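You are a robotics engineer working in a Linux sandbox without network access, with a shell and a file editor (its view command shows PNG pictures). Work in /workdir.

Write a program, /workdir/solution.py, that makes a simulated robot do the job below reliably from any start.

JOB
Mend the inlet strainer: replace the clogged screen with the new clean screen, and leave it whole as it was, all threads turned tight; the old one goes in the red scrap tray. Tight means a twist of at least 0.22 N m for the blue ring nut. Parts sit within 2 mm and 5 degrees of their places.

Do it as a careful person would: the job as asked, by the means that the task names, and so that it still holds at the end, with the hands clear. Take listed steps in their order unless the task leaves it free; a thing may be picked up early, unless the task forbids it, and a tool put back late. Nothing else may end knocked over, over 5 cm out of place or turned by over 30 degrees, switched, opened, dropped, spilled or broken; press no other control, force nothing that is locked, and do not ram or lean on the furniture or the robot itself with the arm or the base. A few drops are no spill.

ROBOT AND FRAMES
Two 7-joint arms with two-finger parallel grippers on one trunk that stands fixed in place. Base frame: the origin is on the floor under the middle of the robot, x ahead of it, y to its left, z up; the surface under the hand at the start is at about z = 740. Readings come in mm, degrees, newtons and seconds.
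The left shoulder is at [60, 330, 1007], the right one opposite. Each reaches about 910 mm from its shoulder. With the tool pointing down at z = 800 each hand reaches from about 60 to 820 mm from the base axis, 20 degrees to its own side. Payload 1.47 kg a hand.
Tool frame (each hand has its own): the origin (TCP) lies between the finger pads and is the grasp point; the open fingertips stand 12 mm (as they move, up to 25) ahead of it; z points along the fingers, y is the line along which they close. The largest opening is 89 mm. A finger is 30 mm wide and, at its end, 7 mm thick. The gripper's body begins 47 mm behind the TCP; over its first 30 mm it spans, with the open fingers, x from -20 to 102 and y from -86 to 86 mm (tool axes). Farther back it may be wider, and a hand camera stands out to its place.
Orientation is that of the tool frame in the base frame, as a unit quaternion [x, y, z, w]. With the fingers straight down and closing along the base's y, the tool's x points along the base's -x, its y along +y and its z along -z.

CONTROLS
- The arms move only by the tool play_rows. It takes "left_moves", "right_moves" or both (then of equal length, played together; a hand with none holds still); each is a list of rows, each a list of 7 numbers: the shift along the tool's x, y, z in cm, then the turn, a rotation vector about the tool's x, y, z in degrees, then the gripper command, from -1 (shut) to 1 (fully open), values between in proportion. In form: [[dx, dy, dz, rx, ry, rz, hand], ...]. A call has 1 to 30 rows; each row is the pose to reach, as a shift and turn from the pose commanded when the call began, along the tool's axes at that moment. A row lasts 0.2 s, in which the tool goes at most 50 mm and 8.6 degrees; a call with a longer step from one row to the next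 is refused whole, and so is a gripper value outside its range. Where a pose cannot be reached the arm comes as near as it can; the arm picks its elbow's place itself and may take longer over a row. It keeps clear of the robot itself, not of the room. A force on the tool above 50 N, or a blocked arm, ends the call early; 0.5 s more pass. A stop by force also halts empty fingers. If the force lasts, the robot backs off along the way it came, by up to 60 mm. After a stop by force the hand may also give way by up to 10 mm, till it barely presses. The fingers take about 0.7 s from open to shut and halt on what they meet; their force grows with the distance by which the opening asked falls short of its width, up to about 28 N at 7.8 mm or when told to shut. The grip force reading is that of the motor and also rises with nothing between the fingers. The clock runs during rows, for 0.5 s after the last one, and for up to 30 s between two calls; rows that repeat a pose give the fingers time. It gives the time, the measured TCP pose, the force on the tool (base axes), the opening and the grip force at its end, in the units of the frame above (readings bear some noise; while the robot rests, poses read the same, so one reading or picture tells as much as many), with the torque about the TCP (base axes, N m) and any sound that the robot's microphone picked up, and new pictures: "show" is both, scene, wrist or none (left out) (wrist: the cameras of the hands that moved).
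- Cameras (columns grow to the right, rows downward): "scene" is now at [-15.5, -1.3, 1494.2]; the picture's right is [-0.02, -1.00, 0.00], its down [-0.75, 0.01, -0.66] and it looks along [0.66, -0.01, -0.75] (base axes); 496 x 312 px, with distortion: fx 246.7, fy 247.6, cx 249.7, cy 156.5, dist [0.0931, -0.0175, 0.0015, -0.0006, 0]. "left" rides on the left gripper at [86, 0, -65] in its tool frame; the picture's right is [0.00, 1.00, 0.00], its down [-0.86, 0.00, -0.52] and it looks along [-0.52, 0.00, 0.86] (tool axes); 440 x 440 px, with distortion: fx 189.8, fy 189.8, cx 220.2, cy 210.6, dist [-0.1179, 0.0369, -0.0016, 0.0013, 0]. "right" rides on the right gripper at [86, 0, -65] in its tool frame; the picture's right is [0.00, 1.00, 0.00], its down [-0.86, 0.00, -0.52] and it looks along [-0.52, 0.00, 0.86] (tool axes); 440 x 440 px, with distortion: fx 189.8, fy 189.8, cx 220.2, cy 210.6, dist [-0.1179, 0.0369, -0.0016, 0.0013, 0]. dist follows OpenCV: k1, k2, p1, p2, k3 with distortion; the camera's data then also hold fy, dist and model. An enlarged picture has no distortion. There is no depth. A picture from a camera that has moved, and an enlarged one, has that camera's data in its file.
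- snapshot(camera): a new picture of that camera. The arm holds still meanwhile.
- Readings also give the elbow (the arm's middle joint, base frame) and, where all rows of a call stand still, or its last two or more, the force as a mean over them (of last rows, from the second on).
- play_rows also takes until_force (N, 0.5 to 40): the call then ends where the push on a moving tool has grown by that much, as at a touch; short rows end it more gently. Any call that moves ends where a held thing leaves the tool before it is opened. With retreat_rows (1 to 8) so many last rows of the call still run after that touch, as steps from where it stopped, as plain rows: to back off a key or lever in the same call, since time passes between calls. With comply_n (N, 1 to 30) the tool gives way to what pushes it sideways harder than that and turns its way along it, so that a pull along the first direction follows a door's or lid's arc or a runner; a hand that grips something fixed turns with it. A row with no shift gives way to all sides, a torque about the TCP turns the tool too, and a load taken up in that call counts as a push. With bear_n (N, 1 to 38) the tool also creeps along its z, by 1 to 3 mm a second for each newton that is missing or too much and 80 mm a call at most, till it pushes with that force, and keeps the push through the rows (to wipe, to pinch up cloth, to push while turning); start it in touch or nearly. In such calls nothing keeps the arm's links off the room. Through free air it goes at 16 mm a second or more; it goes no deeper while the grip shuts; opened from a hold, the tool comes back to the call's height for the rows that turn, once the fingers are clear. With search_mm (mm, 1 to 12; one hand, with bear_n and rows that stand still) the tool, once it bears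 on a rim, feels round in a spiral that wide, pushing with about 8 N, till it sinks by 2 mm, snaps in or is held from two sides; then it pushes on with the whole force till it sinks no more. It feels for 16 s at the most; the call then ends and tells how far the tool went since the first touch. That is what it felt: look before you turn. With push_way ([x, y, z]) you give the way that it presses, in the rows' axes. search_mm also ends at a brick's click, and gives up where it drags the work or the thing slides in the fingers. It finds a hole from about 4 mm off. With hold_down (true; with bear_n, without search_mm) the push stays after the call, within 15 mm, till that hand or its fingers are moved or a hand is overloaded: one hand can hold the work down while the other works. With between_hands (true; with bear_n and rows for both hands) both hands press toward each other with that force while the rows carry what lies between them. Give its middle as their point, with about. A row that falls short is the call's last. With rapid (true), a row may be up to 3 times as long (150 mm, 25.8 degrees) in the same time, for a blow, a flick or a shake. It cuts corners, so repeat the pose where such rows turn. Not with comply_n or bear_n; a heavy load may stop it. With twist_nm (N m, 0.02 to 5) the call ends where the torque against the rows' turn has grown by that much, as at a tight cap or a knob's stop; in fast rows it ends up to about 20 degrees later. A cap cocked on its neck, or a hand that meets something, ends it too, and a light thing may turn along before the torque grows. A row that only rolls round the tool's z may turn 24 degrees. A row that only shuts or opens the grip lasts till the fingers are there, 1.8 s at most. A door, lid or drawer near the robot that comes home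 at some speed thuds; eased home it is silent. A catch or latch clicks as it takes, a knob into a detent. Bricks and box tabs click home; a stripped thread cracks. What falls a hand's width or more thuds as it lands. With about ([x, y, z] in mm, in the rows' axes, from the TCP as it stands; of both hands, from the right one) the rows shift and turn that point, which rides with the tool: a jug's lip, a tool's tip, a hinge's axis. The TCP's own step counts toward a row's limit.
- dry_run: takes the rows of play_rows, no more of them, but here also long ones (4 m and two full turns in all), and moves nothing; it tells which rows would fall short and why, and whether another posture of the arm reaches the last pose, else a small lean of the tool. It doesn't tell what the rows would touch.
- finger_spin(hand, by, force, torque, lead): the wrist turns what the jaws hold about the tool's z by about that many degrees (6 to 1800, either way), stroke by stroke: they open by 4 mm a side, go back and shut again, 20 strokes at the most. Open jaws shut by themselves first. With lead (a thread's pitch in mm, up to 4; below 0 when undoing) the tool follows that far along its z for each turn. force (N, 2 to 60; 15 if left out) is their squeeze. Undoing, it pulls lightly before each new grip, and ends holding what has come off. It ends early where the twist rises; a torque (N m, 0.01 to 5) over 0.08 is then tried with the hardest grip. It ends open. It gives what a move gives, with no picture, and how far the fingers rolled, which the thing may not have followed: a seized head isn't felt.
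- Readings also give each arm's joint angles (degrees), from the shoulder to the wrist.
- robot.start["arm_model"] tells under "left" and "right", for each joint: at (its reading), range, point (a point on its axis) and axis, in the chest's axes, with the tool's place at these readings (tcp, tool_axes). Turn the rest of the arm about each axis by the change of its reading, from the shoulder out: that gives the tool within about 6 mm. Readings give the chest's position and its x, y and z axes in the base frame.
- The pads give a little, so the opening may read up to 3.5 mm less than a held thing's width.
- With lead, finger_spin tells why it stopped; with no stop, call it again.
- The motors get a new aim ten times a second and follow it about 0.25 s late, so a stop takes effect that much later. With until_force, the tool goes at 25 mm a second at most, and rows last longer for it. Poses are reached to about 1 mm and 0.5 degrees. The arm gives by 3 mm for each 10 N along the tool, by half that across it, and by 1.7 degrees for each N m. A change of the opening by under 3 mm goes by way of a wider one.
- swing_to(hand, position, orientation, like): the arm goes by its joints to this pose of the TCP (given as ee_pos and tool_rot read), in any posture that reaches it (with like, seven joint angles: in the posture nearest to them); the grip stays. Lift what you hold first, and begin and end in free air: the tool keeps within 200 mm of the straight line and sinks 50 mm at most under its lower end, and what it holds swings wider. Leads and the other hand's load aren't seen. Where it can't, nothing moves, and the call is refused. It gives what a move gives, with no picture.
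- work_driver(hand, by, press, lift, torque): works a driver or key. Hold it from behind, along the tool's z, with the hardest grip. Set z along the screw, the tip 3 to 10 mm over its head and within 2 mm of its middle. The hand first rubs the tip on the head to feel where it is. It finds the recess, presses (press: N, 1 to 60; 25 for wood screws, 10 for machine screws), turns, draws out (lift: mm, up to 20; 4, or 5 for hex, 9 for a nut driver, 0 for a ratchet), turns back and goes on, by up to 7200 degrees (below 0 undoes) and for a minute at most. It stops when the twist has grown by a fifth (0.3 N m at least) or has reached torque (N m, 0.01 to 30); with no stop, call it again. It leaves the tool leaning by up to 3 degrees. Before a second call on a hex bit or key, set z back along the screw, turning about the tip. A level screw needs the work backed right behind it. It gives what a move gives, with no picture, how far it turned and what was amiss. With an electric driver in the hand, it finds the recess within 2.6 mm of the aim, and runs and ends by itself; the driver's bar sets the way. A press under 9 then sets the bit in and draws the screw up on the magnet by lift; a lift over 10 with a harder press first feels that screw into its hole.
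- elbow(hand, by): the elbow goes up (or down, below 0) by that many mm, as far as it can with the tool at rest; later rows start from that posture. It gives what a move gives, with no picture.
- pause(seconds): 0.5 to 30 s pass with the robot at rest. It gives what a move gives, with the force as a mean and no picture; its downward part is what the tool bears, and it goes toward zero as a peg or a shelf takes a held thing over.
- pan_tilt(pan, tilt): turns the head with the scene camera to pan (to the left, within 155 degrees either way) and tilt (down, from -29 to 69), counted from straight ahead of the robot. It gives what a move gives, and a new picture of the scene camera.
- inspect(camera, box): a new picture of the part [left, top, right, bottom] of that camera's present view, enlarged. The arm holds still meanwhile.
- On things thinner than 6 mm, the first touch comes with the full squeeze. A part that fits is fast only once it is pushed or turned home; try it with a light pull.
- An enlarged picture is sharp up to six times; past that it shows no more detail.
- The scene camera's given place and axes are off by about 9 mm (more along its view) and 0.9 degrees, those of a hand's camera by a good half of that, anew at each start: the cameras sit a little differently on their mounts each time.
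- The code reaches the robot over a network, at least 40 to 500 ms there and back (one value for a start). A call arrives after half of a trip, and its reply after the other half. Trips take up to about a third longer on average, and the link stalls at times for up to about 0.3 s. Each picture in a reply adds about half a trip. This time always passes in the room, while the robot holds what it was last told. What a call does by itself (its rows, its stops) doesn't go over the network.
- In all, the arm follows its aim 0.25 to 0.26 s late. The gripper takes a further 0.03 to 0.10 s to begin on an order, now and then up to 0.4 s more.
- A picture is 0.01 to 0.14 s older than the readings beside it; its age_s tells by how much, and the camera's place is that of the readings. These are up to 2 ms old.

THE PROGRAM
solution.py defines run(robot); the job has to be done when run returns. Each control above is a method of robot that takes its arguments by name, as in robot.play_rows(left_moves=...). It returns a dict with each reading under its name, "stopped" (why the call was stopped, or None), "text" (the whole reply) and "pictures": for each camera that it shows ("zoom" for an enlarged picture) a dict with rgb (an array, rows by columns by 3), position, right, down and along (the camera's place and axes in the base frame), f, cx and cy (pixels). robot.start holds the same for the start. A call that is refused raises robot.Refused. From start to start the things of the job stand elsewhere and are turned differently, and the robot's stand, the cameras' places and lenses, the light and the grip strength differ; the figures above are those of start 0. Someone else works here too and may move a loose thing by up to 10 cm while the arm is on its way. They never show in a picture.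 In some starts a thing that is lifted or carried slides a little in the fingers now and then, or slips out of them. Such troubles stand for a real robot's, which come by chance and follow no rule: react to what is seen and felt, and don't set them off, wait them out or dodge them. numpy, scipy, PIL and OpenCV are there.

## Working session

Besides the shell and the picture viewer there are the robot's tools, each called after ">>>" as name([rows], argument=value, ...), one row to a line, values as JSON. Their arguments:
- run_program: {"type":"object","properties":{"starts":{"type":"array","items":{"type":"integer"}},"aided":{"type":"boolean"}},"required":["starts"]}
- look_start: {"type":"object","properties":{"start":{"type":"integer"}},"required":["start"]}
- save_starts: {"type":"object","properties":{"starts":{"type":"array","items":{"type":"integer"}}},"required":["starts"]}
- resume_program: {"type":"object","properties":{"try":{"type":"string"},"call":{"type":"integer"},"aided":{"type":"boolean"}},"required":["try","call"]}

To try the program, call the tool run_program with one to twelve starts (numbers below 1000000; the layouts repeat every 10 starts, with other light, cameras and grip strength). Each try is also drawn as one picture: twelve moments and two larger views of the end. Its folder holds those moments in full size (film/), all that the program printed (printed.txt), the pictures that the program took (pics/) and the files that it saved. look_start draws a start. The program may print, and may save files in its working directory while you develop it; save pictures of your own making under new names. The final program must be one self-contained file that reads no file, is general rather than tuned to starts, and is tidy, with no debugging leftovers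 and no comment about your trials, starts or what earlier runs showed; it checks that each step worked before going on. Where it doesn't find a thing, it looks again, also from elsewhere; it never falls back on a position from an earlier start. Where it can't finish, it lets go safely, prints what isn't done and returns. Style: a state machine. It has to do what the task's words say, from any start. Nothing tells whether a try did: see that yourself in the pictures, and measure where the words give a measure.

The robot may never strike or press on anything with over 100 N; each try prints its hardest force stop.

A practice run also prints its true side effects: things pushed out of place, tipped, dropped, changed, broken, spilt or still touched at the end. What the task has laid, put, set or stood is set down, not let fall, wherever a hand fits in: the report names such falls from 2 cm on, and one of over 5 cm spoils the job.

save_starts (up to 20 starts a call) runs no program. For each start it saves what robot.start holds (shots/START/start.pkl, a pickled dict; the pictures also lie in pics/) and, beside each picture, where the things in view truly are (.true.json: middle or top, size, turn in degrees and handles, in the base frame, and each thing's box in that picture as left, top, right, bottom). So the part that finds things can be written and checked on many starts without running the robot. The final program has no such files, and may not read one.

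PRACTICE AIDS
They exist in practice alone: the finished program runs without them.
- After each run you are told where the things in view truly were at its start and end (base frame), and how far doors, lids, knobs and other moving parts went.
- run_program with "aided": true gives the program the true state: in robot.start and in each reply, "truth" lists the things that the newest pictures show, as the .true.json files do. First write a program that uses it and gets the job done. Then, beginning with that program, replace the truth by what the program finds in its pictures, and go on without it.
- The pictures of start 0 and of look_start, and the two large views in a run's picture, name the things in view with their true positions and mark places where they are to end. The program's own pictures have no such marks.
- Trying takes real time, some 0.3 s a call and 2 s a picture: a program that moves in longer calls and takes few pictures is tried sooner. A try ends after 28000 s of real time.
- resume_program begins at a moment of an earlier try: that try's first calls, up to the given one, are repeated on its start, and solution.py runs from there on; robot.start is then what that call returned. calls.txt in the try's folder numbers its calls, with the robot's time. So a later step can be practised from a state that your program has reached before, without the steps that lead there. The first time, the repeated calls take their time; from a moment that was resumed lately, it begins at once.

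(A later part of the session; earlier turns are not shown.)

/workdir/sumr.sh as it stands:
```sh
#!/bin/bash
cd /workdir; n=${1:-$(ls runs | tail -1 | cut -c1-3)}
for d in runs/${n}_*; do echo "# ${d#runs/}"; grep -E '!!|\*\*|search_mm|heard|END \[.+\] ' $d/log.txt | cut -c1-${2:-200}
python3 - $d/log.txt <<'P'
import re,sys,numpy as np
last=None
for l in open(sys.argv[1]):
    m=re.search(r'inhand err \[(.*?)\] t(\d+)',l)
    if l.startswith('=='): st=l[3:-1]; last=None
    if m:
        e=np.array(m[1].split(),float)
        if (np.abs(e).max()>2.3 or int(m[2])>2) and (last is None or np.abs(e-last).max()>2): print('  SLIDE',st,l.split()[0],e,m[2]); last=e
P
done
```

```bash
cd /workdir && ./sumr.sh
```

```text
# 014_start41
!! MISHAP the scrap tray is nowhere to be seen
!! MISHAP the scrap tray is nowhere to be seen
!! MISHAP the scrap tray is nowhere to be seen
!! MISHAP the scrap tray is nowhere to be seen
!! MISHAP the scrap tray is nowhere to be seen
!! MISHAP the scrap tray is nowhere to be seen
END ['the clogged screen is not in the scrap tray', 'the clean screen is not fitted', 'the strainer is not closed and tight again'] cpu 6
# 014_start46
!! CRASH Traceback (most recent call last):
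    r=f(self,*a,**k)
# 014_start50
!! CRASH Traceback (most recent call last):
    r=f(self,*a,**k)
# 014_start51
!! CRASH Traceback (most recent call last):
    r=f(self,*a,**k)
# 014_start53
!! CRASH Traceback (most recent call last):
    r=f(self,*a,**k)
# 014_start54
!! CRASH Traceback (most recent call last):
    r=f(self,*a,**k)
# 014_start56
!! CRASH Traceback (most recent call last):
    r=f(self,*a,**k)
# 014_start57
!! CRASH Traceback (most recent call last):
    r=f(self,*a,**k)
# 014_start58
!! CRASH Traceback (most recent call last):
    r=f(self,*a,**k)
# 014_start59
!! CRASH Traceback (most recent call last):
    r=f(self,*a,**k)
# 014_start62
!! CRASH Traceback (most recent call last):
    r=f(self,*a,**k)
# 014_start65
!! CRASH Traceback (most recent call last):
    r=f(self,*a,**k)
```

```bash
cd /workdir && wc -l src/* && cat src/a_head.py src/b_vision.py
```

```text
   52 src/a_head.py
  497 src/b_vision.py
  225 src/c_motion.py
  497 src/d_job.py
   75 src/z_dev.py
   17 src/z_exp.py
 1363 total
"""Replaces the clogged screen of the inlet strainer. Lengths are in mm, angles in degrees."""
from collections import Counter, namedtuple

import cv2
import numpy as np
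from scipy import ndimage
from scipy.spatial.transform import Rotation as Rot

UP = np.array([0.0, 0.0, 1.0])
BENCH = 740.0


def unit(v):
    return v / np.linalg.norm(v, axis=-1, keepdims=True)


def at(p, z):
    return np.array([p[0], p[1], z], float)


def heading(angle):
    a = np.radians(angle)
    return np.stack([np.cos(a), np.sin(a), np.zeros_like(a)], -1)


def bearing(v):
    return np.degrees(np.arctan2(v[1], v[0]))


def wrapped(angle):
    return (angle + 180) % 360 - 180


def apart(p, q):
    """Distance as seen from above."""
    return np.linalg.norm(np.asarray(p)[..., :2] - np.asarray(q)[..., :2], axis=-1)


def angle_between(a, b):
    return np.degrees(np.arccos(np.clip(a @ b, -1, 1)))


def turn_onto(a, b):
    """The least rotation that takes the direction a to the direction b."""
    normal = np.cross(a, b)
    if np.linalg.norm(normal) < 1e-9:
        normal = np.cross(a, [0.6, 0.8, 0.0])
    return Rot.from_rotvec(unit(normal) * angle_between(a, b), degrees=True)


def circle(radius, height, n=48):
    return heading(np.arange(n) * 360.0 / n) * radius + UP * height


class Pose(namedtuple('Pose', 'p r')):
    """A place and a rotation; the z axis points to a part's top, or along the fingers."""

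    @property
    def axis(self):
        return self.r.apply(UP)

    def place(self, points):
        return self.r.apply(points) + self.p

    def then(self, other):
        return Pose(self.place(other.p), self.r * other.r)

    def inverse(self):
        return Pose(-self.r.inv().apply(self.p), self.r.inv())

    def shifted(self, by):
        return Pose(self.p + by, self.r)

    def at_height(self, z):
        return Pose(at(self.p, z), self.r)

    def twisted(self, twist):
        return Pose(self.p + twist[:3], Rot.from_rotvec(twist[3:]) * self.r)


def yawed(angle):
    return Rot.from_euler('z', angle, degrees=True)


def standing(p, z, yaw=0.0):
    return Pose(at(p, z), yawed(yaw))


# ---------------------------------------------------------------- pictures

FINGERS_SHOW, BODY_SHOWS = 0.18, 0.62    # focal lengths below the middle of the hand camera's picture


class View:
    """A picture with its camera's pose, split into colour channels relative to the bench's grey."""

    def __init__(self, picture, camera, grey, hidden_from=BODY_SHOWS):
        self.camera = camera
        self.focal = np.array([picture['f'], picture.get('fy', picture['f'])])
        self.centre = np.array([picture['cx'], picture['cy']])
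        self.dist = np.array(picture.get('dist', np.zeros(5)), float)
        rgb = cv2.GaussianBlur(np.asarray(picture['rgb'], np.float32), (0, 0), 0.7)
        r, g, b = np.moveaxis(rgb / np.float32(grey), -1, 0)
        self.channels = {
            'shade': np.log((r + g + b) / 3 + 0.15),
            'hue': np.log((b + 0.1) / (r + 0.1)),
            'light': (r + g + b) / 3,
            'blue': np.maximum(b - r, 0),
            'tint': np.clip(b - r, -0.03, 0.13),
            'red': np.maximum(r - g, 0),
            'brown': np.clip((g - b) / (g + b + 0.1), 0, 0.15)}
        self.clear = np.ones(r.shape, bool)
        self.clear[max(0, int(self.centre[1] + hidden_from * self.focal[1])):] = False

    def ideal(self, points):
        d = (points - self.camera.p) @ self.camera.r.as_matrix()
        return d[..., :2] / np.maximum(d[..., 2:], 1.0)

    def project(self, points):
        x, y = np.moveaxis(np.clip(self.ideal(points), -2, 2), -1, 0)
        if self.dist.any():
            k1, k2, p1, p2, k3 = self.dist
            r2 = x * x + y * y
            gain = 1 + r2 * (k1 + r2 * (k2 + r2 * k3))
            x, y = (x * gain + 2 * p1 * x * y + p2 * (r2 + 2 * x * x),
                    y * gain + 2 * p2 * x * y + p1 * (r2 + 2 * y * y))
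        return np.stack([x, y], -1) * self.focal + self.centre

    def on_level(self, pixel, z):
        """The point at height z that a pixel shows, or None if it looks over the bench."""
        xy = ((np.array(pixel) - self.centre) / self.focal).reshape(1, 1, 2)
        ray = self.camera.r.apply(np.append(cv2.undistortPoints(xy, np.eye(3), self.dist), 1))
        return self.camera.p + ray * (z - self.camera.p[2]) / ray[2] if ray[2] < -0.2 else None

    def sample(self, channel, points, order=1):
        """The channel's values where the points show; NaN where they are out of sight."""
        u, v = np.moveaxis(self.project(points), -1, 0)
        image = np.where(self.clear, self.channels[channel], np.nan)
        return ndimage.map_coordinates(image, [v, u], order=order, cval=np.nan)

    def outline(self, points, spacing):
        """Marks along the outline of a convex body, and the outward direction at each."""
        corners = points[cv2.convexHull(np.float32(self.ideal(points)), returnPoints=False).ravel()]
        sides = np.roll(corners, -1, 0) - corners
        lengths = np.linalg.norm(np.cross(sides, unit(corners - self.camera.p)), axis=1)
        ends = np.cumsum(lengths)
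        run = np.arange(spacing / 2, ends[-1], spacing)
        i = np.searchsorted(ends, run)
        marks = corners[i] + sides[i] * (1 - (ends[i] - run) / lengths[i])[:, None]
        out = unit(np.cross(sides[i], marks - self.camera.p))
        return marks, out * np.sign(np.sum(out * (marks - points.mean(0)), 1))[:, None]

    def covers(self, points, marks):
        """Which marks show inside the outline of a convex body."""
        hull = cv2.convexHull(np.float32(self.ideal(points) * 1000))
        return np.array([cv2.pointPolygonTest(hull, (float(x), float(y)), False) > 0
                         for x, y in self.ideal(marks) * 1000], bool)


# ---------------------------------------------------------------- things

def turned(*profile):
    """Points on a body of revolution, given as (radius, height) pairs."""
    return np.vstack([circle(radius, height) for radius, height in profile])


def keep(edge, mask):
    return edge[0][mask], edge[1][mask]


class Thing:
    """Something with a known outline that stands out in one colour channel."""
    spacing = 1.5     # between marks on the outline
    slack = 0.9       # how far an edge may lie from its mark
    scatter = 24.0    # how far its middle may lie from the middle of its blob
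    shows_at = 25.0   # height of that blob over the bench
    good = 0.62       # share of its outline that has to be found in the picture

    @property
    def surface(self):
        """Points that the hand has to keep away from."""
        return self.body

    def edges(self, view, pose):
        return [view.outline(pose.place(self.body), self.spacing)]

    def marks(self, view, pose):
        return tuple(np.vstack(side) for side in zip(*self.edges(view, pose)))

    def drop(self, measure):
        """How clear an edge is, given a function that measures a channel's fall across it."""
        return measure(self.channel)

    def plausible(self, view, pose):
        return True

    def rest(self, p, rotation, floor):
        return Pose(at(p, floor - rotation.apply(self.body)[:, 2].min()), rotation)


class Tray(Thing):
    name, channel, contrast, area = 'scrap tray', 'red', 0.12, (2500, 30000)
    spacing, slack, scatter = 4.0, 2.5, 48.0
    half = np.array([52.5, 65.0, 17.5])
    floor = BENCH + 4.0
    body = half * [(x, y, z) for x in (-1, 1) for y in (-1, 1) for z in (-1, 1)]
    surface = half * [(*xy, 1) for side in (-1, 1) for k in np.linspace(-1, 1, 17) for xy in ((side, k), (k, side))]

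    def blobs(self, channels):
        return channels['red'] > 0.2

    def attitudes(self):
        return [yawed(yaw) for yaw in range(0, 180, 10)]

    def holds(self, pose, point):
        return bool(np.all(np.abs(pose.inverse().place(point))[:2] < self.half[:2] - 5))


class Leaflet(Thing):
    """The leaning card behind the strainer; its origin is the middle of its foot."""
    channel, contrast, spacing, slack, good = 'light', 0.06, 8.0, 4.0, 0.55
    body = np.array([(z / 2, y, z) for y in range(-210, 211, 15) for z in range(0, 271, 15)])
    surface = body - [6, 0, 0]

    def edges(self, view, pose):
        return [keep(edge, edge[0][:, 2] < BENCH + 110) for edge in super().edges(view, pose)]


class Part(Thing):
    """A round part of the strainer.

    seat: height of its middle over the bench when fitted; grip: height of the TCP over its middle;
    clears: height over the bench of what it has to be lifted over; lying: slope of its axis on its side;
    thread: how far over its seat it rests before it is turned.
    """
    lying = thread = 0.0

    @property
    def release(self):
        """The opening that frees it."""
        return 2 * self.radius + 16

    def attitudes(self):
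        axes = [UP, -UP] + [unit(heading(float(a)) + self.lying * UP) for a in range(0, 360, 15)]
        return [turn_onto(UP, axis) for axis in axes]

    def held_drop(self, measure):
        return np.hypot(measure('shade'), 4 * measure('hue'))

    def held_edges(self, view, pose):
        return self.edges(view, pose)

    def hole(self, view, pose, radius, height):
        marks, out = view.outline(pose.place(circle(radius, height)), self.spacing)
        return marks, -out

    @staticmethod
    def facing(view, pose, edge, side=1):
        """The stretch of an edge on the camera's side of the part, or with side -1 on the far side."""
        local = pose.inverse()
        return keep(edge, side * unit(local.place(edge[0])[:, :2]) @ unit(local.place(view.camera.p)[:2]) > 0.4)


class Nut(Part):
    name, channel, contrast, area = 'ring nut', 'blue', 0.1, (450, 5000)
    radius, half, seat, grip, clears, opening = 29.0, 9.0, 47.0, 15.5, 104.0, 82.0
    thread, shows_at = 6.0, 10.0
    body = turned((28.85, -9), (28.85, 9))

    def blobs(self, channels):
        return channels['blue'] > np.maximum(0.2, 0.55 * channels['light'])

    def edges(self, view, pose):
        hole = self.hole(view, pose, 19.85, 9)
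        return super().edges(view, pose) + [self.facing(view, pose, hole)]


class FittedNut(Nut):
    """The nut on the strainer, where the dome hides its far side."""
    name = 'strainer'

    def attitudes(self):
        return [Rot.identity()]

    def edges(self, view, pose):
        dome = pose.place(turned((19, 9), (21, 30), (21, 57)))
        return [keep(edge, ~view.covers(dome, edge[0])) for edge in super().edges(view, pose)]


class Dome(Part):
    name, channel, contrast, area = 'dome', 'tint', 0.02, (700, 5000)
    radius, half, seat, grip, clears, opening = 19.0, 29.0, 75.0, 7.0, 96.0, 62.0
    lying = -0.07
    flange = turned((22.4, -29), (22.4, -24))
    barrel = turned((18.9, -24), (18.9, 25.5), (16.5, 29))
    body = np.vstack([flange, barrel])

    def blobs(self, channels):
        strong = ndimage.binary_dilation(NUT.blobs(channels), iterations=3)
        return ndimage.binary_opening((channels['tint'] > 0.07) & ~strong, iterations=2)

    def edges(self, view, pose):
        solids = pose.place(self.flange), pose.place(self.barrel)
        outlines = [view.outline(solid, self.spacing) for solid in solids]
        return [keep(edge, ~view.covers(other, edge[0])) for edge, other in zip(outlines, solids[::-1])]

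    def held_drop(self, measure):
        return 4 * measure('hue')

    def held_edges(self, view, pose):
        """From near, both ends of its bore show through the wall."""
        bore = view.outline(pose.place(circle(14.5, 24.3)), self.spacing), self.hole(view, pose, 16.5, -29)
        return self.edges(view, pose) + [self.facing(view, pose, edge, -1) for edge in bore]


class Screen(Part):
    radius, half, seat, grip, clears, opening = 13.5, 25.0, 71.0, 13.0, 56.0, 48.0
    cap = turned((13.4, 20), (13.4, 23.5), (12, 25))
    foot = turned((13.4, -25), (13.4, -20))
    mesh = turned((12.6, -20), (12.6, 20))
    body = np.vstack([cap, foot])

    def ends(self, view, pose):
        """The outlines of the bands at its two ends, and of the hole where the open end shows."""
        camera_height = pose.inverse().place(view.camera.p)[2]
        found = [self.hole(view, pose, 9.8, -25)] if camera_height < -45 else []
        for band, end in ((self.cap, 1), (self.foot, -1)):
            edge = view.outline(pose.place(band), self.spacing)
            if camera_height * end < 20:
                edge = keep(edge, ~view.covers(pose.place(self.mesh), edge[0]))
                found.append(self.facing(view, pose, self.hole(view, pose, 12.6, 20 * end)))
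            found.append(edge)
        return found

    held_edges = ends


class CloggedScreen(Screen):
    name, channel, contrast, area = 'clogged screen', 'brown', 0.04, (300, 2500)
    slack = 1.3

    def attitudes(self):
        """Its two ends look alike, and which is up does not matter."""
        return [attitude for attitude in super().attitudes() if attitude.apply(UP)[2] > -0.5]

    def blobs(self, channels):
        return (channels['brown'] > 0.07) & (channels['red'] > 0.03)


class CleanScreen(Screen):
    name, channel, contrast, area = 'clean screen', 'light', 0.05, (50, 2000)
    scatter, shows_at = 30.0, 35.0

    def blobs(self, channels):
        light = channels['light']
        around = cv2.medianBlur(np.uint8(np.clip(light * 100, 0, 255)), 61) / 100
        return (light > 1.13 * around) & (light > 0.95) & (channels['brown'] < 0.06)

    def plausible(self, view, pose):
        """The clogged screen has the same shape, but is brown."""
        return np.mean(view.sample('brown', pose.place(turned((8, -10), (8, 10), (8, 24)))) < 0.06) > 0.5

    edges = Screen.ends


class ShadedScreen(CleanScreen):
    """The clean screen under the hand, where its cap may be lighter or darker than the bench."""
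    contrast, slack = 0.03, 0.5

    def drop(self, measure):
        return np.hypot(measure('shade'), 2 * measure('tint'))


class Held(Thing):
    """A part between the fingers, which blur the sides of its outline."""
    contrast, spacing, slack, good = 0.08, 0.8, 0.55, 0.4

    def __init__(self, part, closing):
        self.part, self.closing = part, closing

    def drop(self, measure):
        return self.part.held_drop(measure)

    def edges(self, view, pose):
        return [keep(edge, np.abs(edge[1] @ self.closing) < 0.85) for edge in self.part.held_edges(view, pose)]


NUT, STRAINER, DOME, OLD, NEW = Nut(), FittedNut(), Dome(), CloggedScreen(), CleanScreen()
SHADED, TRAY, LEAFLET = ShadedScreen(), Tray(), Leaflet()


# ---------------------------------------------------------------- fitting outlines to pictures

Fit = namedtuple('Fit', 'pose quality evidence')


def slide(direction, spread):
    return np.r_[np.asarray(direction) * spread, 0, 0, 0]


def swivel(axis, spread):
    return np.r_[0, 0, 0, np.asarray(axis) * np.radians(spread)]


ACROSS = [slide([1, 0, 0], 30), slide([0, 1, 0], 30)]
ON_BENCH = ACROSS + [swivel(UP, 20)]


def find_edges(view, thing, marks, out, reach):
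    """For each mark, how far outward the clearest edge lies, and whether there is one."""
    pixel = np.linalg.norm(marks.mean(0) - view.camera.p) / view.focal[0]
    step = pixel / 2
    count = int(reach / step) + 3
    offsets = np.arange(-count, count + 1) * step
    along = np.cross(out, unit(marks - view.camera.p))
    lines = marks[:, None] + offsets[:, None] * out[:, None]
    lines = lines + np.linspace(-0.4, 0.4, 5)[:, None, None, None] * thing.spacing * along[:, None]
    drop = np.nan_to_num(thing.drop(lambda channel: -8 * ndimage.gaussian_filter1d(
        view.sample(channel, lines).mean(0), 2.5, axis=1, order=1, mode='nearest')))
    row = np.arange(len(marks))
    best = (drop * (1 - 0.4 * (offsets / offsets[-1]) ** 2))[:, 1:-1].argmax(1) + 1
    before, peak, after = drop[row, best - 1], drop[row, best], drop[row, best + 1]
    fine = np.clip(0.5 * (before - after) / np.minimum(before - 2 * peak + after, -1e-9), -1, 1)
    return offsets[best] + fine * step, peak > thing.contrast


def leverage(marks, out, about):
    """How far a twist about a point moves each mark outward."""
    return np.c_[out, np.cross(marks - about, out)]


def robust_step(matrix, misses, so_far, scale):
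    """A least-squares step that discounts outliers; the unknowns have unit spread about zero."""
    step = np.zeros(len(so_far))
    for _ in range(5):
        weight = 1 / (scale ** 2 + (misses - matrix @ step) ** 2) / 4
        normal = matrix.T @ (matrix * weight[:, None]) + np.eye(len(step))
        step = np.linalg.solve(normal, matrix.T @ (weight * misses) - so_far)
    return step


def refine(view, thing, pose, freedoms, reaches=(4, 3, 2, 1.2, 1.2)):
    """Moves the pose, within the given freedoms, till the outline lies on the picture's edges."""
    basis = np.array(freedoms).T
    total = np.zeros(len(freedoms))
    for reach in np.array(reaches) * thing.slack:
        marks, out = thing.marks(view, pose)
        misses, seen = find_edges(view, thing, marks, out, reach)
        step = robust_step(leverage(marks, out, pose.p)[seen] @ basis, misses[seen], total, reach / 5)
        total += step
        pose = pose.twisted(basis @ step)
    misses, seen = find_edges(view, thing, *thing.marks(view, pose), 1.6 * thing.slack)
    hits = seen & (np.abs(misses) < thing.slack) & thing.plausible(view, pose)
    return Fit(pose, hits.mean(), np.sum(hits - thing.good))


def sweep(view, thing, pose, shifts, probe):
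    """The shift of the pose at which the outline stands out most: its score, and the pose."""
    marks, out = keep(thing.marks(view, pose), slice(None, None, 2))
    inner, outer = (marks + k * probe * out + shifts[:, None] for k in (-1, 1))
    drop = thing.drop(lambda channel: view.sample(channel, inner, 0) - view.sample(channel, outer, 0))
    score = np.nan_to_num(np.clip(drop / thing.contrast / 3, -0.5, 1)).mean(1)
    return score.max(), pose.shifted(shifts[score.argmax()])


def grid(span, step, first=(1, 0, 0), second=(0, 1, 0)):
    ticks = np.arange(-span, span + step / 2, step)
    return np.array([(a, b) for a in ticks for b in ticks]) @ np.array([first, second], float)


def recognise(view, thing, near, floor):
    """The best fit of the thing resting in any attitude near a point."""
    step = thing.scatter / 12
    shifts = grid(thing.scatter, step)
    guesses = [sweep(view, thing, thing.rest(near, r, floor), shifts, 0.8 * step) for r in thing.attitudes()]
    guesses.sort(key=lambda guess: -guess[0])
    return max((refine(view, thing, pose, ON_BENCH) for _, pose in guesses[:6]), key=lambda fit: fit.evidence)


def recognise_fitted(view, part, strainer):
    """The best fit of a part on the strainer's axis, at its seat or higher."""
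    shape = STRAINER if part is NUT else part
    heights = np.arange(-2.0, part.clears + part.half - part.seat + 2)
    _, pose = sweep(view, shape, standing(strainer, BENCH + part.seat), heights[:, None] * UP, 1.0)
    return refine(view, shape, pose, [slide(UP, 5), slide([1, 0, 0], 0.25), slide([0, 1, 0], 0.25)], (2, 1.2, 1.2))


def recognise_held(view, part, pose, tool):
    """The best fit of a part that may have slid or tipped between the fingers."""
    x, y, z = tool.r.as_matrix().T
    shape, fits = Held(part, y), []
    for tip in (0, -4, 4, -8, 8):
        guess = pose.twisted(swivel(y, tip))
        for span, step, probe in ((14, 0.7, 0.6), (3, 0.2, 0.35)):
            _, guess = sweep(view, shape, guess, grid(span, step, x, z), probe)
        fit = refine(view, shape, guess, [slide(x, 5), slide(z, 5), slide(y, 1), swivel(y, 2)], (2.5, 1.5, 1, 1))
        fits.append((fit.quality - 0.005 * abs(tip), fit))
    return max(fits, key=lambda ranked: ranked[0])[1]


def spots(view, thing, z):
    """Where patches of the thing's colour and size would be, if they were at height z."""
    mask = np.uint8(thing.blobs(view.channels) & view.clear)
    _, _, stats, middles = cv2.connectedComponentsWithStats(mask)
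    found = []
    for pixels, middle in zip(stats[1:, cv2.CC_STAT_AREA], middles[1:]):
        corners = [view.on_level(middle + d, z) for d in ((0, 0), (1, 0), (0, 1))] if pixels > 5 else [None]
        if all(corner is not None for corner in corners):
            p, right, down = corners
            area = pixels * abs(np.cross(right - p, down - p) @ unit(p - view.camera.p))
            if thing.area[0] < area < thing.area[1]:
                found.append(p)
    return found


def find_leaflet(view, strainer):
    """The leaflet's pose behind the strainer, or None."""
    shifts = grid(300, 12)
    shifts = shifts[np.abs(shifts[:, 0]) <= 150] + [200, 0, 0]
    _, pose = max((sweep(view, LEAFLET, standing(strainer, BENCH, yaw), shifts, 9) for yaw in range(-21, 22, 3)),
                  key=lambda guess: guess[0])
    fit = refine(view, LEAFLET, pose, ON_BENCH, (3, 2, 1.2))
    return fit.pose if fit.quality >= LEAFLET.good else None


def calibrate(views, pose):
    """Fits the fitted nut's place and the hand camera's error on its mount to pictures from several sides.

    Returns the nut's fit and the correction to the camera's pose, in the camera's own axes.
    """
    spread = np.r_[5.0, 5.0, 5.0, np.radians([0.5, 0.5, 0.5]), 30.0, 30.0]
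    given = [view.camera for view in views]
    total = np.zeros(8)
    for reach in (12, 9, 6, 4, 2, 1.2, 1.2):
        rows, all_misses = [], []
        for view in views:
            marks, out = STRAINER.marks(view, pose)
            misses, seen = find_edges(view, STRAINER, marks, out, reach)
            own_axes = np.kron(np.eye(2), view.camera.r.as_matrix())
            rows.append(np.c_[-leverage(marks, out, view.camera.p) @ own_axes, out[:, :2]][seen])
            all_misses.append(misses[seen])
        step = robust_step(np.vstack(rows) * spread, np.concatenate(all_misses), total, reach / 8)
        total += step
        pose = pose.shifted(at((step * spread)[6:], 0))
        correction = Pose(np.zeros(3), Rot.identity()).twisted((total * spread)[:6])
        for view, camera in zip(views, given):
            view.camera = camera.then(correction)
    quality = min(refine(view, STRAINER, pose, ACROSS, ()).quality for view in views)
    return Fit(pose, quality, 0.0), correction
```

```bash
cd /workdir && cat src/c_motion.py src/z_dev.py; cat build.sh ed.py sumr.sh rec.py
```

```text
# ---------------------------------------------------------------- the left arm and its camera

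SHOULDER = np.array([60.0, 330.0, 1007.0])
WIDE_OPEN = 89.0
ROLLS = np.arange(25, 336, 10)    # yaws, counted from straight out of the shoulder, that the wrist allows
PITCHES = (-34.0, 60.0)           # beyond these, the camera or the wrist would meet the bench


class Mishap(Exception):
    """A step did not work out; it may be tried again."""


class Unsafe(Exception):
    """Going on could do harm."""


def tool_pose(p, yaw, pitch=0.0):
    """The fingers close level; the camera looks along the heading yaw, and pitch lifts its side."""
    return Pose(np.array(p, float), Rot.from_euler('ZY', [yaw, 180 + pitch], degrees=True))


def yaw_of(tool):
    return bearing(tool.r.apply([0, 1, 0])) - 90


def pitch_of(tool):
    x, _, z = tool.r.inv().apply(UP)
    return np.degrees(np.arctan2(x, -z))


def outward(p):
    return bearing(p - SHOULDER)


def roll_of(tool):
    return (yaw_of(tool) - outward(tool.p)) % 360


def in_reach(tool):
    """Whether the wrist stays short of the arm's full stretch and of the ends of its roll."""
    x, y, z = tool.inverse().place(SHOULDER)
    return np.hypot(np.hypot(x, y) - 76, z + 247) < 638 and ROLLS[0] - 4 < roll_of(tool) < ROLLS[-1] + 4


def finger_depth(opening, pitch):
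    """How far the fingers reach below the TCP."""
    ahead = np.interp(opening, [27, 38, 58, 72, 89], [25, 24, 21.5, 18, 12])
    return ahead * np.cos(np.radians(pitch)) + 15 * abs(np.sin(np.radians(pitch)))


def clearances(tool, opening, points):
    """Each point's distance from the fingertips, knuckles, body and wrist; below 0 inside them."""
    gap = opening / 2
    low = np.array([(-15, gap, -16), (-18, gap, -47), (-20, -86, -77), (-50, -86, -130), (-55, -55, -320)])
    high = np.array([(15, gap + 13, 25), (18, gap + 42, -16), (102, 86, -47), (110, 86, -77), (55, 55, -130)])
    local = tool.inverse().place(points)
    local[:, 1] = np.abs(local[:, 1])
    beyond = np.maximum(low - local[:, None], local[:, None] - high)
    return (np.linalg.norm(np.maximum(beyond, 0), axis=2) + np.minimum(beyond.max(2), 0)).min(1)


def between(start, goal, share):
    turn = (goal.r * start.r.inv()).as_rotvec()
    return start.twisted(share * np.r_[goal.p - start.p, turn])


def paced(path, speed):
    """One pose for each row of 0.2 s along a path, starting and ending gently."""
    legs = [max(np.linalg.norm(b.p - a.p) / speed / 0.2, np.degrees((b.r * a.r.inv()).magnitude()) / 5.3, 1e-3)
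            for a, b in zip(path, path[1:])]
    ends = np.cumsum([0.0] + legs)
    count = int(ends[-1]) + 3
    done = ends[-1] * (1 - np.cos(np.pi * np.arange(1, count + 1) / count)) / 2
    places = np.interp(done, ends, np.arange(len(path))).clip(0, len(legs) - 1e-9)
    return [between(path[int(k)], path[int(k) + 1], k % 1) for k in places]


class Arm:
    """Moves the left hand by poses in the base frame, and notices when a held part is lost."""

    def __init__(self, robot):
        self.robot = robot
        self.opening = WIDE_OPEN
        self.held = None       # the part in the fingers
        self.in_hand = None    # its pose in the tool's frame
        self.read(robot.start)
        self.lose_aim()

    def read(self, reply):
        self.pose = Pose(np.array(reply['left_ee_pos']), Rot.from_quat(reply['left_tool_rot']))
        self.width = reply['left_gripper_width']
        self.stopped = reply['stopped'] or ''
        self.joints = list(reply['left_joint angles'])
        wrist = self.joints[6] + 180
        self.roll = wrist + wrapped(roll_of(self.pose) - wrist)

    def lose_aim(self):
        """Rows count from the commanded pose; after a stop, only the readings tell about where that is."""
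        self.aim, self.aim_known = self.pose, False

    def grips(self, part):
        return -5 < self.width - 2 * part.radius < 2.5

    def check_hold(self):
        if self.held and not self.grips(self.held):
            raise Mishap(f'the {self.held.name} is not between the fingers')

    def rows(self, poses):
        """Rows that lead through the poses, with turns that count on past a half turn."""
        rows, last = [], np.zeros(3)
        for pose in poses:
            step = self.aim.inverse().then(pose)
            turn = step.r.as_rotvec(degrees=True)
            if np.linalg.norm(turn - last) > 180:
                turn = turn - 360 * unit(turn)
            rows.append(np.r_[step.p / 10, turn, 2 * self.opening / WIDE_OPEN - 1].tolist())
            last = turn
        return rows

    def can_follow(self, path):
        return 'fall short' not in self.robot.dry_run(left_moves=self.rows(path))['text']

    def follow(self, path, speed=160.0, **guard):
        """Goes through the poses. Returns whether a touch ended the move."""
        poses = paced([self.aim, *path], speed)
        for first in range(0, len(poses), 30):
            batch = poses[first:first + 30]
            self.read(self.robot.play_rows(left_moves=self.rows(batch), **guard))
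            self.aim = batch[-1]
            touched = 'as was asked' in self.stopped
            if touched:
                nearest = min(batch, key=lambda pose: np.linalg.norm(pose.p - self.pose.p))
                self.aim, self.aim_known = nearest.at_height(self.pose.p[2]), False
            elif self.stopped or not self.arrived():
                self.lose_aim()
                raise Mishap(self.stopped or 'the arm fell short of its aim')
            self.check_hold()
            if touched:
                return True
        return False

    def arrived(self):
        miss = self.aim.inverse().then(self.pose)
        return np.linalg.norm(miss.p) < 8 and np.degrees(miss.r.magnitude()) < 4

    def glide(self, goal, speed=120.0):
        self.follow([goal], speed)

    def swing(self, goal, like=None):
        """Goes by the joints to a pose in free air; with the elbow up, if no posture is given."""
        like = like or [-outward(goal.p), 0, 0, 110, 0, 70, roll_of(goal) - 180]
        self.read(self.robot.swing_to(hand='left', position=goal.p.tolist(), orientation=goal.r.as_quat().tolist(),
                                      like=like))
        self.aim, self.aim_known = goal, True
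        if self.stopped or not self.arrived():
            self.lose_aim()
            raise Mishap(self.stopped or 'the arm fell short of its aim')
        self.check_hold()

    def set_opening(self, opening):
        self.opening = min(opening, WIDE_OPEN)
        self.read(self.robot.play_rows(left_moves=self.rows([self.aim])))

    def hold(self, part, pose):
        self.set_opening(0.0)
        self.held = part
        self.note_in_hand(pose)
        self.check_hold()

    def note_in_hand(self, pose):
        """The held part is at that pose, except that the fingers centre it between them."""
        local = self.pose.inverse().then(pose)
        self.in_hand = Pose(local.p * [1, 0, 1], Rot.from_euler('y', np.arctan2(local.axis[0], local.axis[2])))

    def let_go(self):
        part, self.held = self.held, None
        self.set_opening(part.release)

    def spin(self, **arguments):
        """Turns what is between the fingers; returns how far they rolled."""
        reply = self.robot.finger_spin(hand='left', **arguments)
        self.read(reply)
        self.lose_aim()
        return abs(reply['fingers rolled'])

    def rest(self, seconds):
        self.read(self.robot.pause(seconds=seconds))


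class Eye:
    """The camera on the left hand."""
    mount = Pose(np.array([86.0, 0.0, -65.0]), Rot.from_euler('YZ', [-31.14, 90], degrees=True))

    def __init__(self, robot, arm):
        self.robot, self.arm = robot, arm
        self.correction = Pose(np.zeros(3), Rot.identity())
        self.balance(robot.start['pictures']['left'])

    def balance(self, picture):
        """Takes the bench's grey from a picture that shows mostly bench."""
        self.grey = np.median(picture['rgb'][20:180, 60:380], axis=(0, 1))
        self.finder = View(picture, self.mount, self.grey)

    def view(self, picture, hidden_from=BODY_SHOWS):
        axes = Rot.from_matrix(np.c_[picture['right'], picture['down'], picture['along']])
        camera = Pose(self.arm.pose.place(self.mount.p), axes)
        return View(picture, camera.then(self.correction), self.grey, hidden_from)

    def snapshot(self):
        return self.robot.snapshot(camera='left')['pictures']['left']

    def wide(self, hidden_from=BODY_SHOWS):
        return self.view(self.snapshot(), hidden_from)

    def close(self, point, radius=48.0):
        """An enlarged view of what lies round a point."""
        self.finder.camera = self.arm.pose.then(self.mount)
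        size = len(self.finder.clear)
        depth = self.finder.camera.inverse().place(point)[2]
        half = np.clip(radius * self.finder.focal[0] / depth, size / 12 + 1, size / 2)
        middle = np.clip(self.finder.project(point), half, size - half)
        box = [int(edge) for edge in np.r_[middle - half, middle + half]]
        return self.view(self.robot.inspect(camera='left', box=box)['pictures']['zoom'])


# ---------------- development wrapper
import pickle as _pk, traceback as _tb, time as _time
np.set_printoptions(suppress=True, precision=1, linewidth=200)
_LOG=open('log.txt','w'); _T={}; _REC=[]; _J=[None]; _N=[0]
_NM={'clean screen':NEW,'clear strainer dome':DOME,'blue ring nut':NUT,'clogged screen':OLD,'red scrap tray':TRAY}
def _log(*a): print(*a,file=_LOG,flush=True)
class _Proxy:
    def __init__(s,r): s._r=r; s.start=r.start; s.Refused=r.Refused; s.aided=bool(r.start.get('truth')); s._tr(r.start)
    def _tr(s,rep):
        for t in rep.get('truth') or []:
            if 'centre' in t and t['name'] in _NM:
                n=_NM[t['name']]; c=np.array(t['centre'])
                if n in _T and _J[0] and n is not _J[0].arm.held and apart(c,_T[n][0])>4: _log('  ** MOVED',n.name,_T[n][0],c,t['tilt'])
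                _T[n]=(c,t['tilt'],t['yaw'])
    def __getattr__(s,name):
        f=getattr(s._r,name)
        def g(**kw):
            arm=_J[0].arm
            if s.aided and name=='play_rows' and arm.held: kw['show']='wrist'
            _N[0]+=1
            try: rep=f(**kw)
            except s.Refused as e: _log('!! REFUSED',name,e); raise
            s._tr(rep)
            if name in('snapshot','inspect'):
                pic=list(rep['pictures'].values())[0]
            elif name=='dry_run':
                if 'short' in rep['text']: _log('   dry',rep['text'][:200])
            else:
                p=np.array(rep['left_ee_pos']); P=Pose(p,Rot.from_quat(rep['left_tool_rot']))
                ex=[l for l in rep['text'].split('\n') if not l.startswith(('left', 'right', 'chest', 'head ', 'time_s','stopped'))]
                h=''
                if arm.held and s.aided and name=='play_rows': h=f"inhand err {P.inverse().place(_T[arm.held][0])-arm.in_hand.p} t{_T[arm.held][1]}"
                _log('  ',_N[0],name[:5],*[k for k in kw if k in('until_force','search_mm')],rep['time_s'],p,'y%.0f p%.1f J%.0f'%(yaw_of(P),pitch_of(P),rep['left_joint angles'][6]),'f',np.array(rep['left_ft_force']),'w',rep['left_gripper_width'],h,(rep['stopped'] or '').replace('the force on the tool changed by as much as was asked','TOUCH')[:(38 if 'as was asked' in (rep['stopped'] or '') else 300)],ex or '')
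            return rep
        return g
def _wrap(cls,name,before=None,after=None):
    f=getattr(cls,name)
    def g(self,*a,**k):
        if before: before(self,*a)
        r=f(self,*a,**k)
        if after: after(self,r,*a)
        return r
    g.__name__=name; setattr(cls,name,g)
for _n in 'recover give_up make_room find_strainer measure_strainer find_supplies remove_nut remove_dome scrap_screen fit_screen fit_dome fit_nut tighten withdraw'.split():
    if hasattr(Job,_n): _wrap(Job,_n,before=lambda s,*a,n=_n:_log('==',n))
def _seen(s,r,th,near): _log('  spy',th.name,near,'->',r and (r.p,round(angle_between(r.axis,UP))),'q',_Q[:],*(['err',r.p-_T[th][0]] if r and th in _T else []))
_Q=[]
_wrap(Worker,'spy',before=lambda *a:_Q.clear(),after=_seen)
def _q(f):
    def g(*a,**k):
        r=f(*a,**k); _Q.append(round(float(r.quality),2)); return r
    return g
recognise=_q(recognise); recognise_fitted=_q(recognise_fitted)
_wrap(Job,'find_strainer',after=lambda s,r:_log('  strainer',s.bench.strainer,_Q,'leaf',s.bench.poses[LEAFLET].p,s.bench.poses[LEAFLET].r.as_rotvec(degrees=True)))
_wrap(Job,'measure_strainer',after=lambda s,r:_log('  strainer',s.bench.strainer,s.eye.correction.p))
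_wrap(Eye,'view',after=lambda s,v,pic,*a:_REC.append(dict(n=_N[0],pic=pic,cam=(v.camera.p,v.camera.r.as_quat()),grey=s.grey,tool=(s.arm.pose.p,s.arm.pose.r.as_quat()),held=s.arm.held and (s.arm.held.name,s.arm.in_hand.p,s.arm.in_hand.r.as_quat()),truth={k.name:t for k,t in _T.items()})))
_rh=recognise_held
def recognise_held(view,part,pose,tool):
    f=_rh(view,part,pose,tool); _log('  heldfit',part.name,tool.r.inv().apply(f.pose.p-pose.p),round(angle_between(f.pose.axis,pose.axis),1),'q',round(f.quality,2)); return f
_ci=Worker.check_in_hand
def _ci2(s):
    h=s.arm.in_hand; _ci(s)
    if s.arm.in_hand is not h: _log('  ** ADOPT',s.arm.held.name,s.arm.in_hand.p-h.p,round(angle_between(h.axis,s.arm.in_hand.axis),1),*(['err',s.arm.pose.inverse().place(_T[s.arm.held][0])-s.arm.in_hand.p] if _T else []))
Worker.check_in_hand=_ci2
_pn=[0]
_wrap(Worker,'peck',before=lambda s,*a:_pn.__setitem__(0,_N[0]),after=lambda s,r,*a:_log('  ** PECKS' if _N[0]-_pn[0]>1 else '  peck',s.arm.held.name,(_N[0]-_pn[0]+1)//2,'gap',round(r,1)))
def _mi(s,*a): _log('!! MISHAP',*a); Exception.__init__(s,*a)
Mishap.__init__=_mi
def run(robot):
    try:
        _J[0]=Job(_Proxy(robot)); _J[0].run(); _log('END',_J[0].undone,'cpu',round(_time.process_time()))
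    except Exception: _log('!! CRASH',_tb.format_exc()); raise
    finally: _pk.dump(_REC,open('rec.pkl','wb'))
#!/bin/bash
cd /workdir/src && cat a_head.py b_vision.py c_motion.py d_job.py "$@" > ../solution.py && cd /tmp && python3 -c "exec(open('/workdir/solution.py').read())" && wc -l /workdir/solution.py
def edit(f,*pairs):
    p='/workdir/src/'+f; s=open(p).read()
    for a,b in zip(pairs[::2],pairs[1::2]):
        if isinstance(a,tuple):
            i=s.index(a[0]); j=s.index(a[1],i); s=s[:i]+b+s[j:]
        else:
            assert s.count(a)==1,(s.count(a),a); s=s.replace(a,b)
    open(p,'w').write(s)
#!/bin/bash
cd /workdir; n=${1:-$(ls runs | tail -1 | cut -c1-3)}
for d in runs/${n}_*; do echo "# ${d#runs/}"; grep -E '!!|\*\*|search_mm|heard|END \[.+\] ' $d/log.txt | cut -c1-${2:-200}
python3 - $d/log.txt <<'P'
import re,sys,numpy as np
last=None
for l in open(sys.argv[1]):
    m=re.search(r'inhand err \[(.*?)\] t(\d+)',l)
    if l.startswith('=='): st=l[3:-1]; last=None
    if m:
        e=np.array(m[1].split(),float)
        if (np.abs(e).max()>2.3 or int(m[2])>2) and (last is None or np.abs(e-last).max()>2): print('  SLIDE',st,l.split()[0],e,m[2]); last=e
P
done
exec(''.join(open('/workdir/src/'+f).read() for f in('a_head.py','b_vision.py','c_motion.py','d_job.py')))
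import pickle,glob,sys,time
from collections import defaultdict
from mont import mont
np.set_printoptions(precision=1,suppress=True,linewidth=170)
TH={t.name:t for t in(NUT,DOME,OLD,NEW,TRAY)}
def P(t): return Pose(t[0],Rot.from_quat(t[1]))
def load(d): return pickle.load(open(d+'/rec.pkl','rb'))
def V(r,*a): return View(r['pic'],P(r['cam']),r['grey'],*a)
def draw(r,marks=(),txt='',col=(0,255,0)):
    im=np.ascontiguousarray(r['pic']['rgb'][...,::-1])
    if len(marks):
        for u in V(r).project(marks): cv2.circle(im,(int(u[0]*4),int(u[1]*4)),4,col,-1,shift=2)
    cv2.putText(im,txt,(3,20),0,0.6,(0,255,255),1); return im
```

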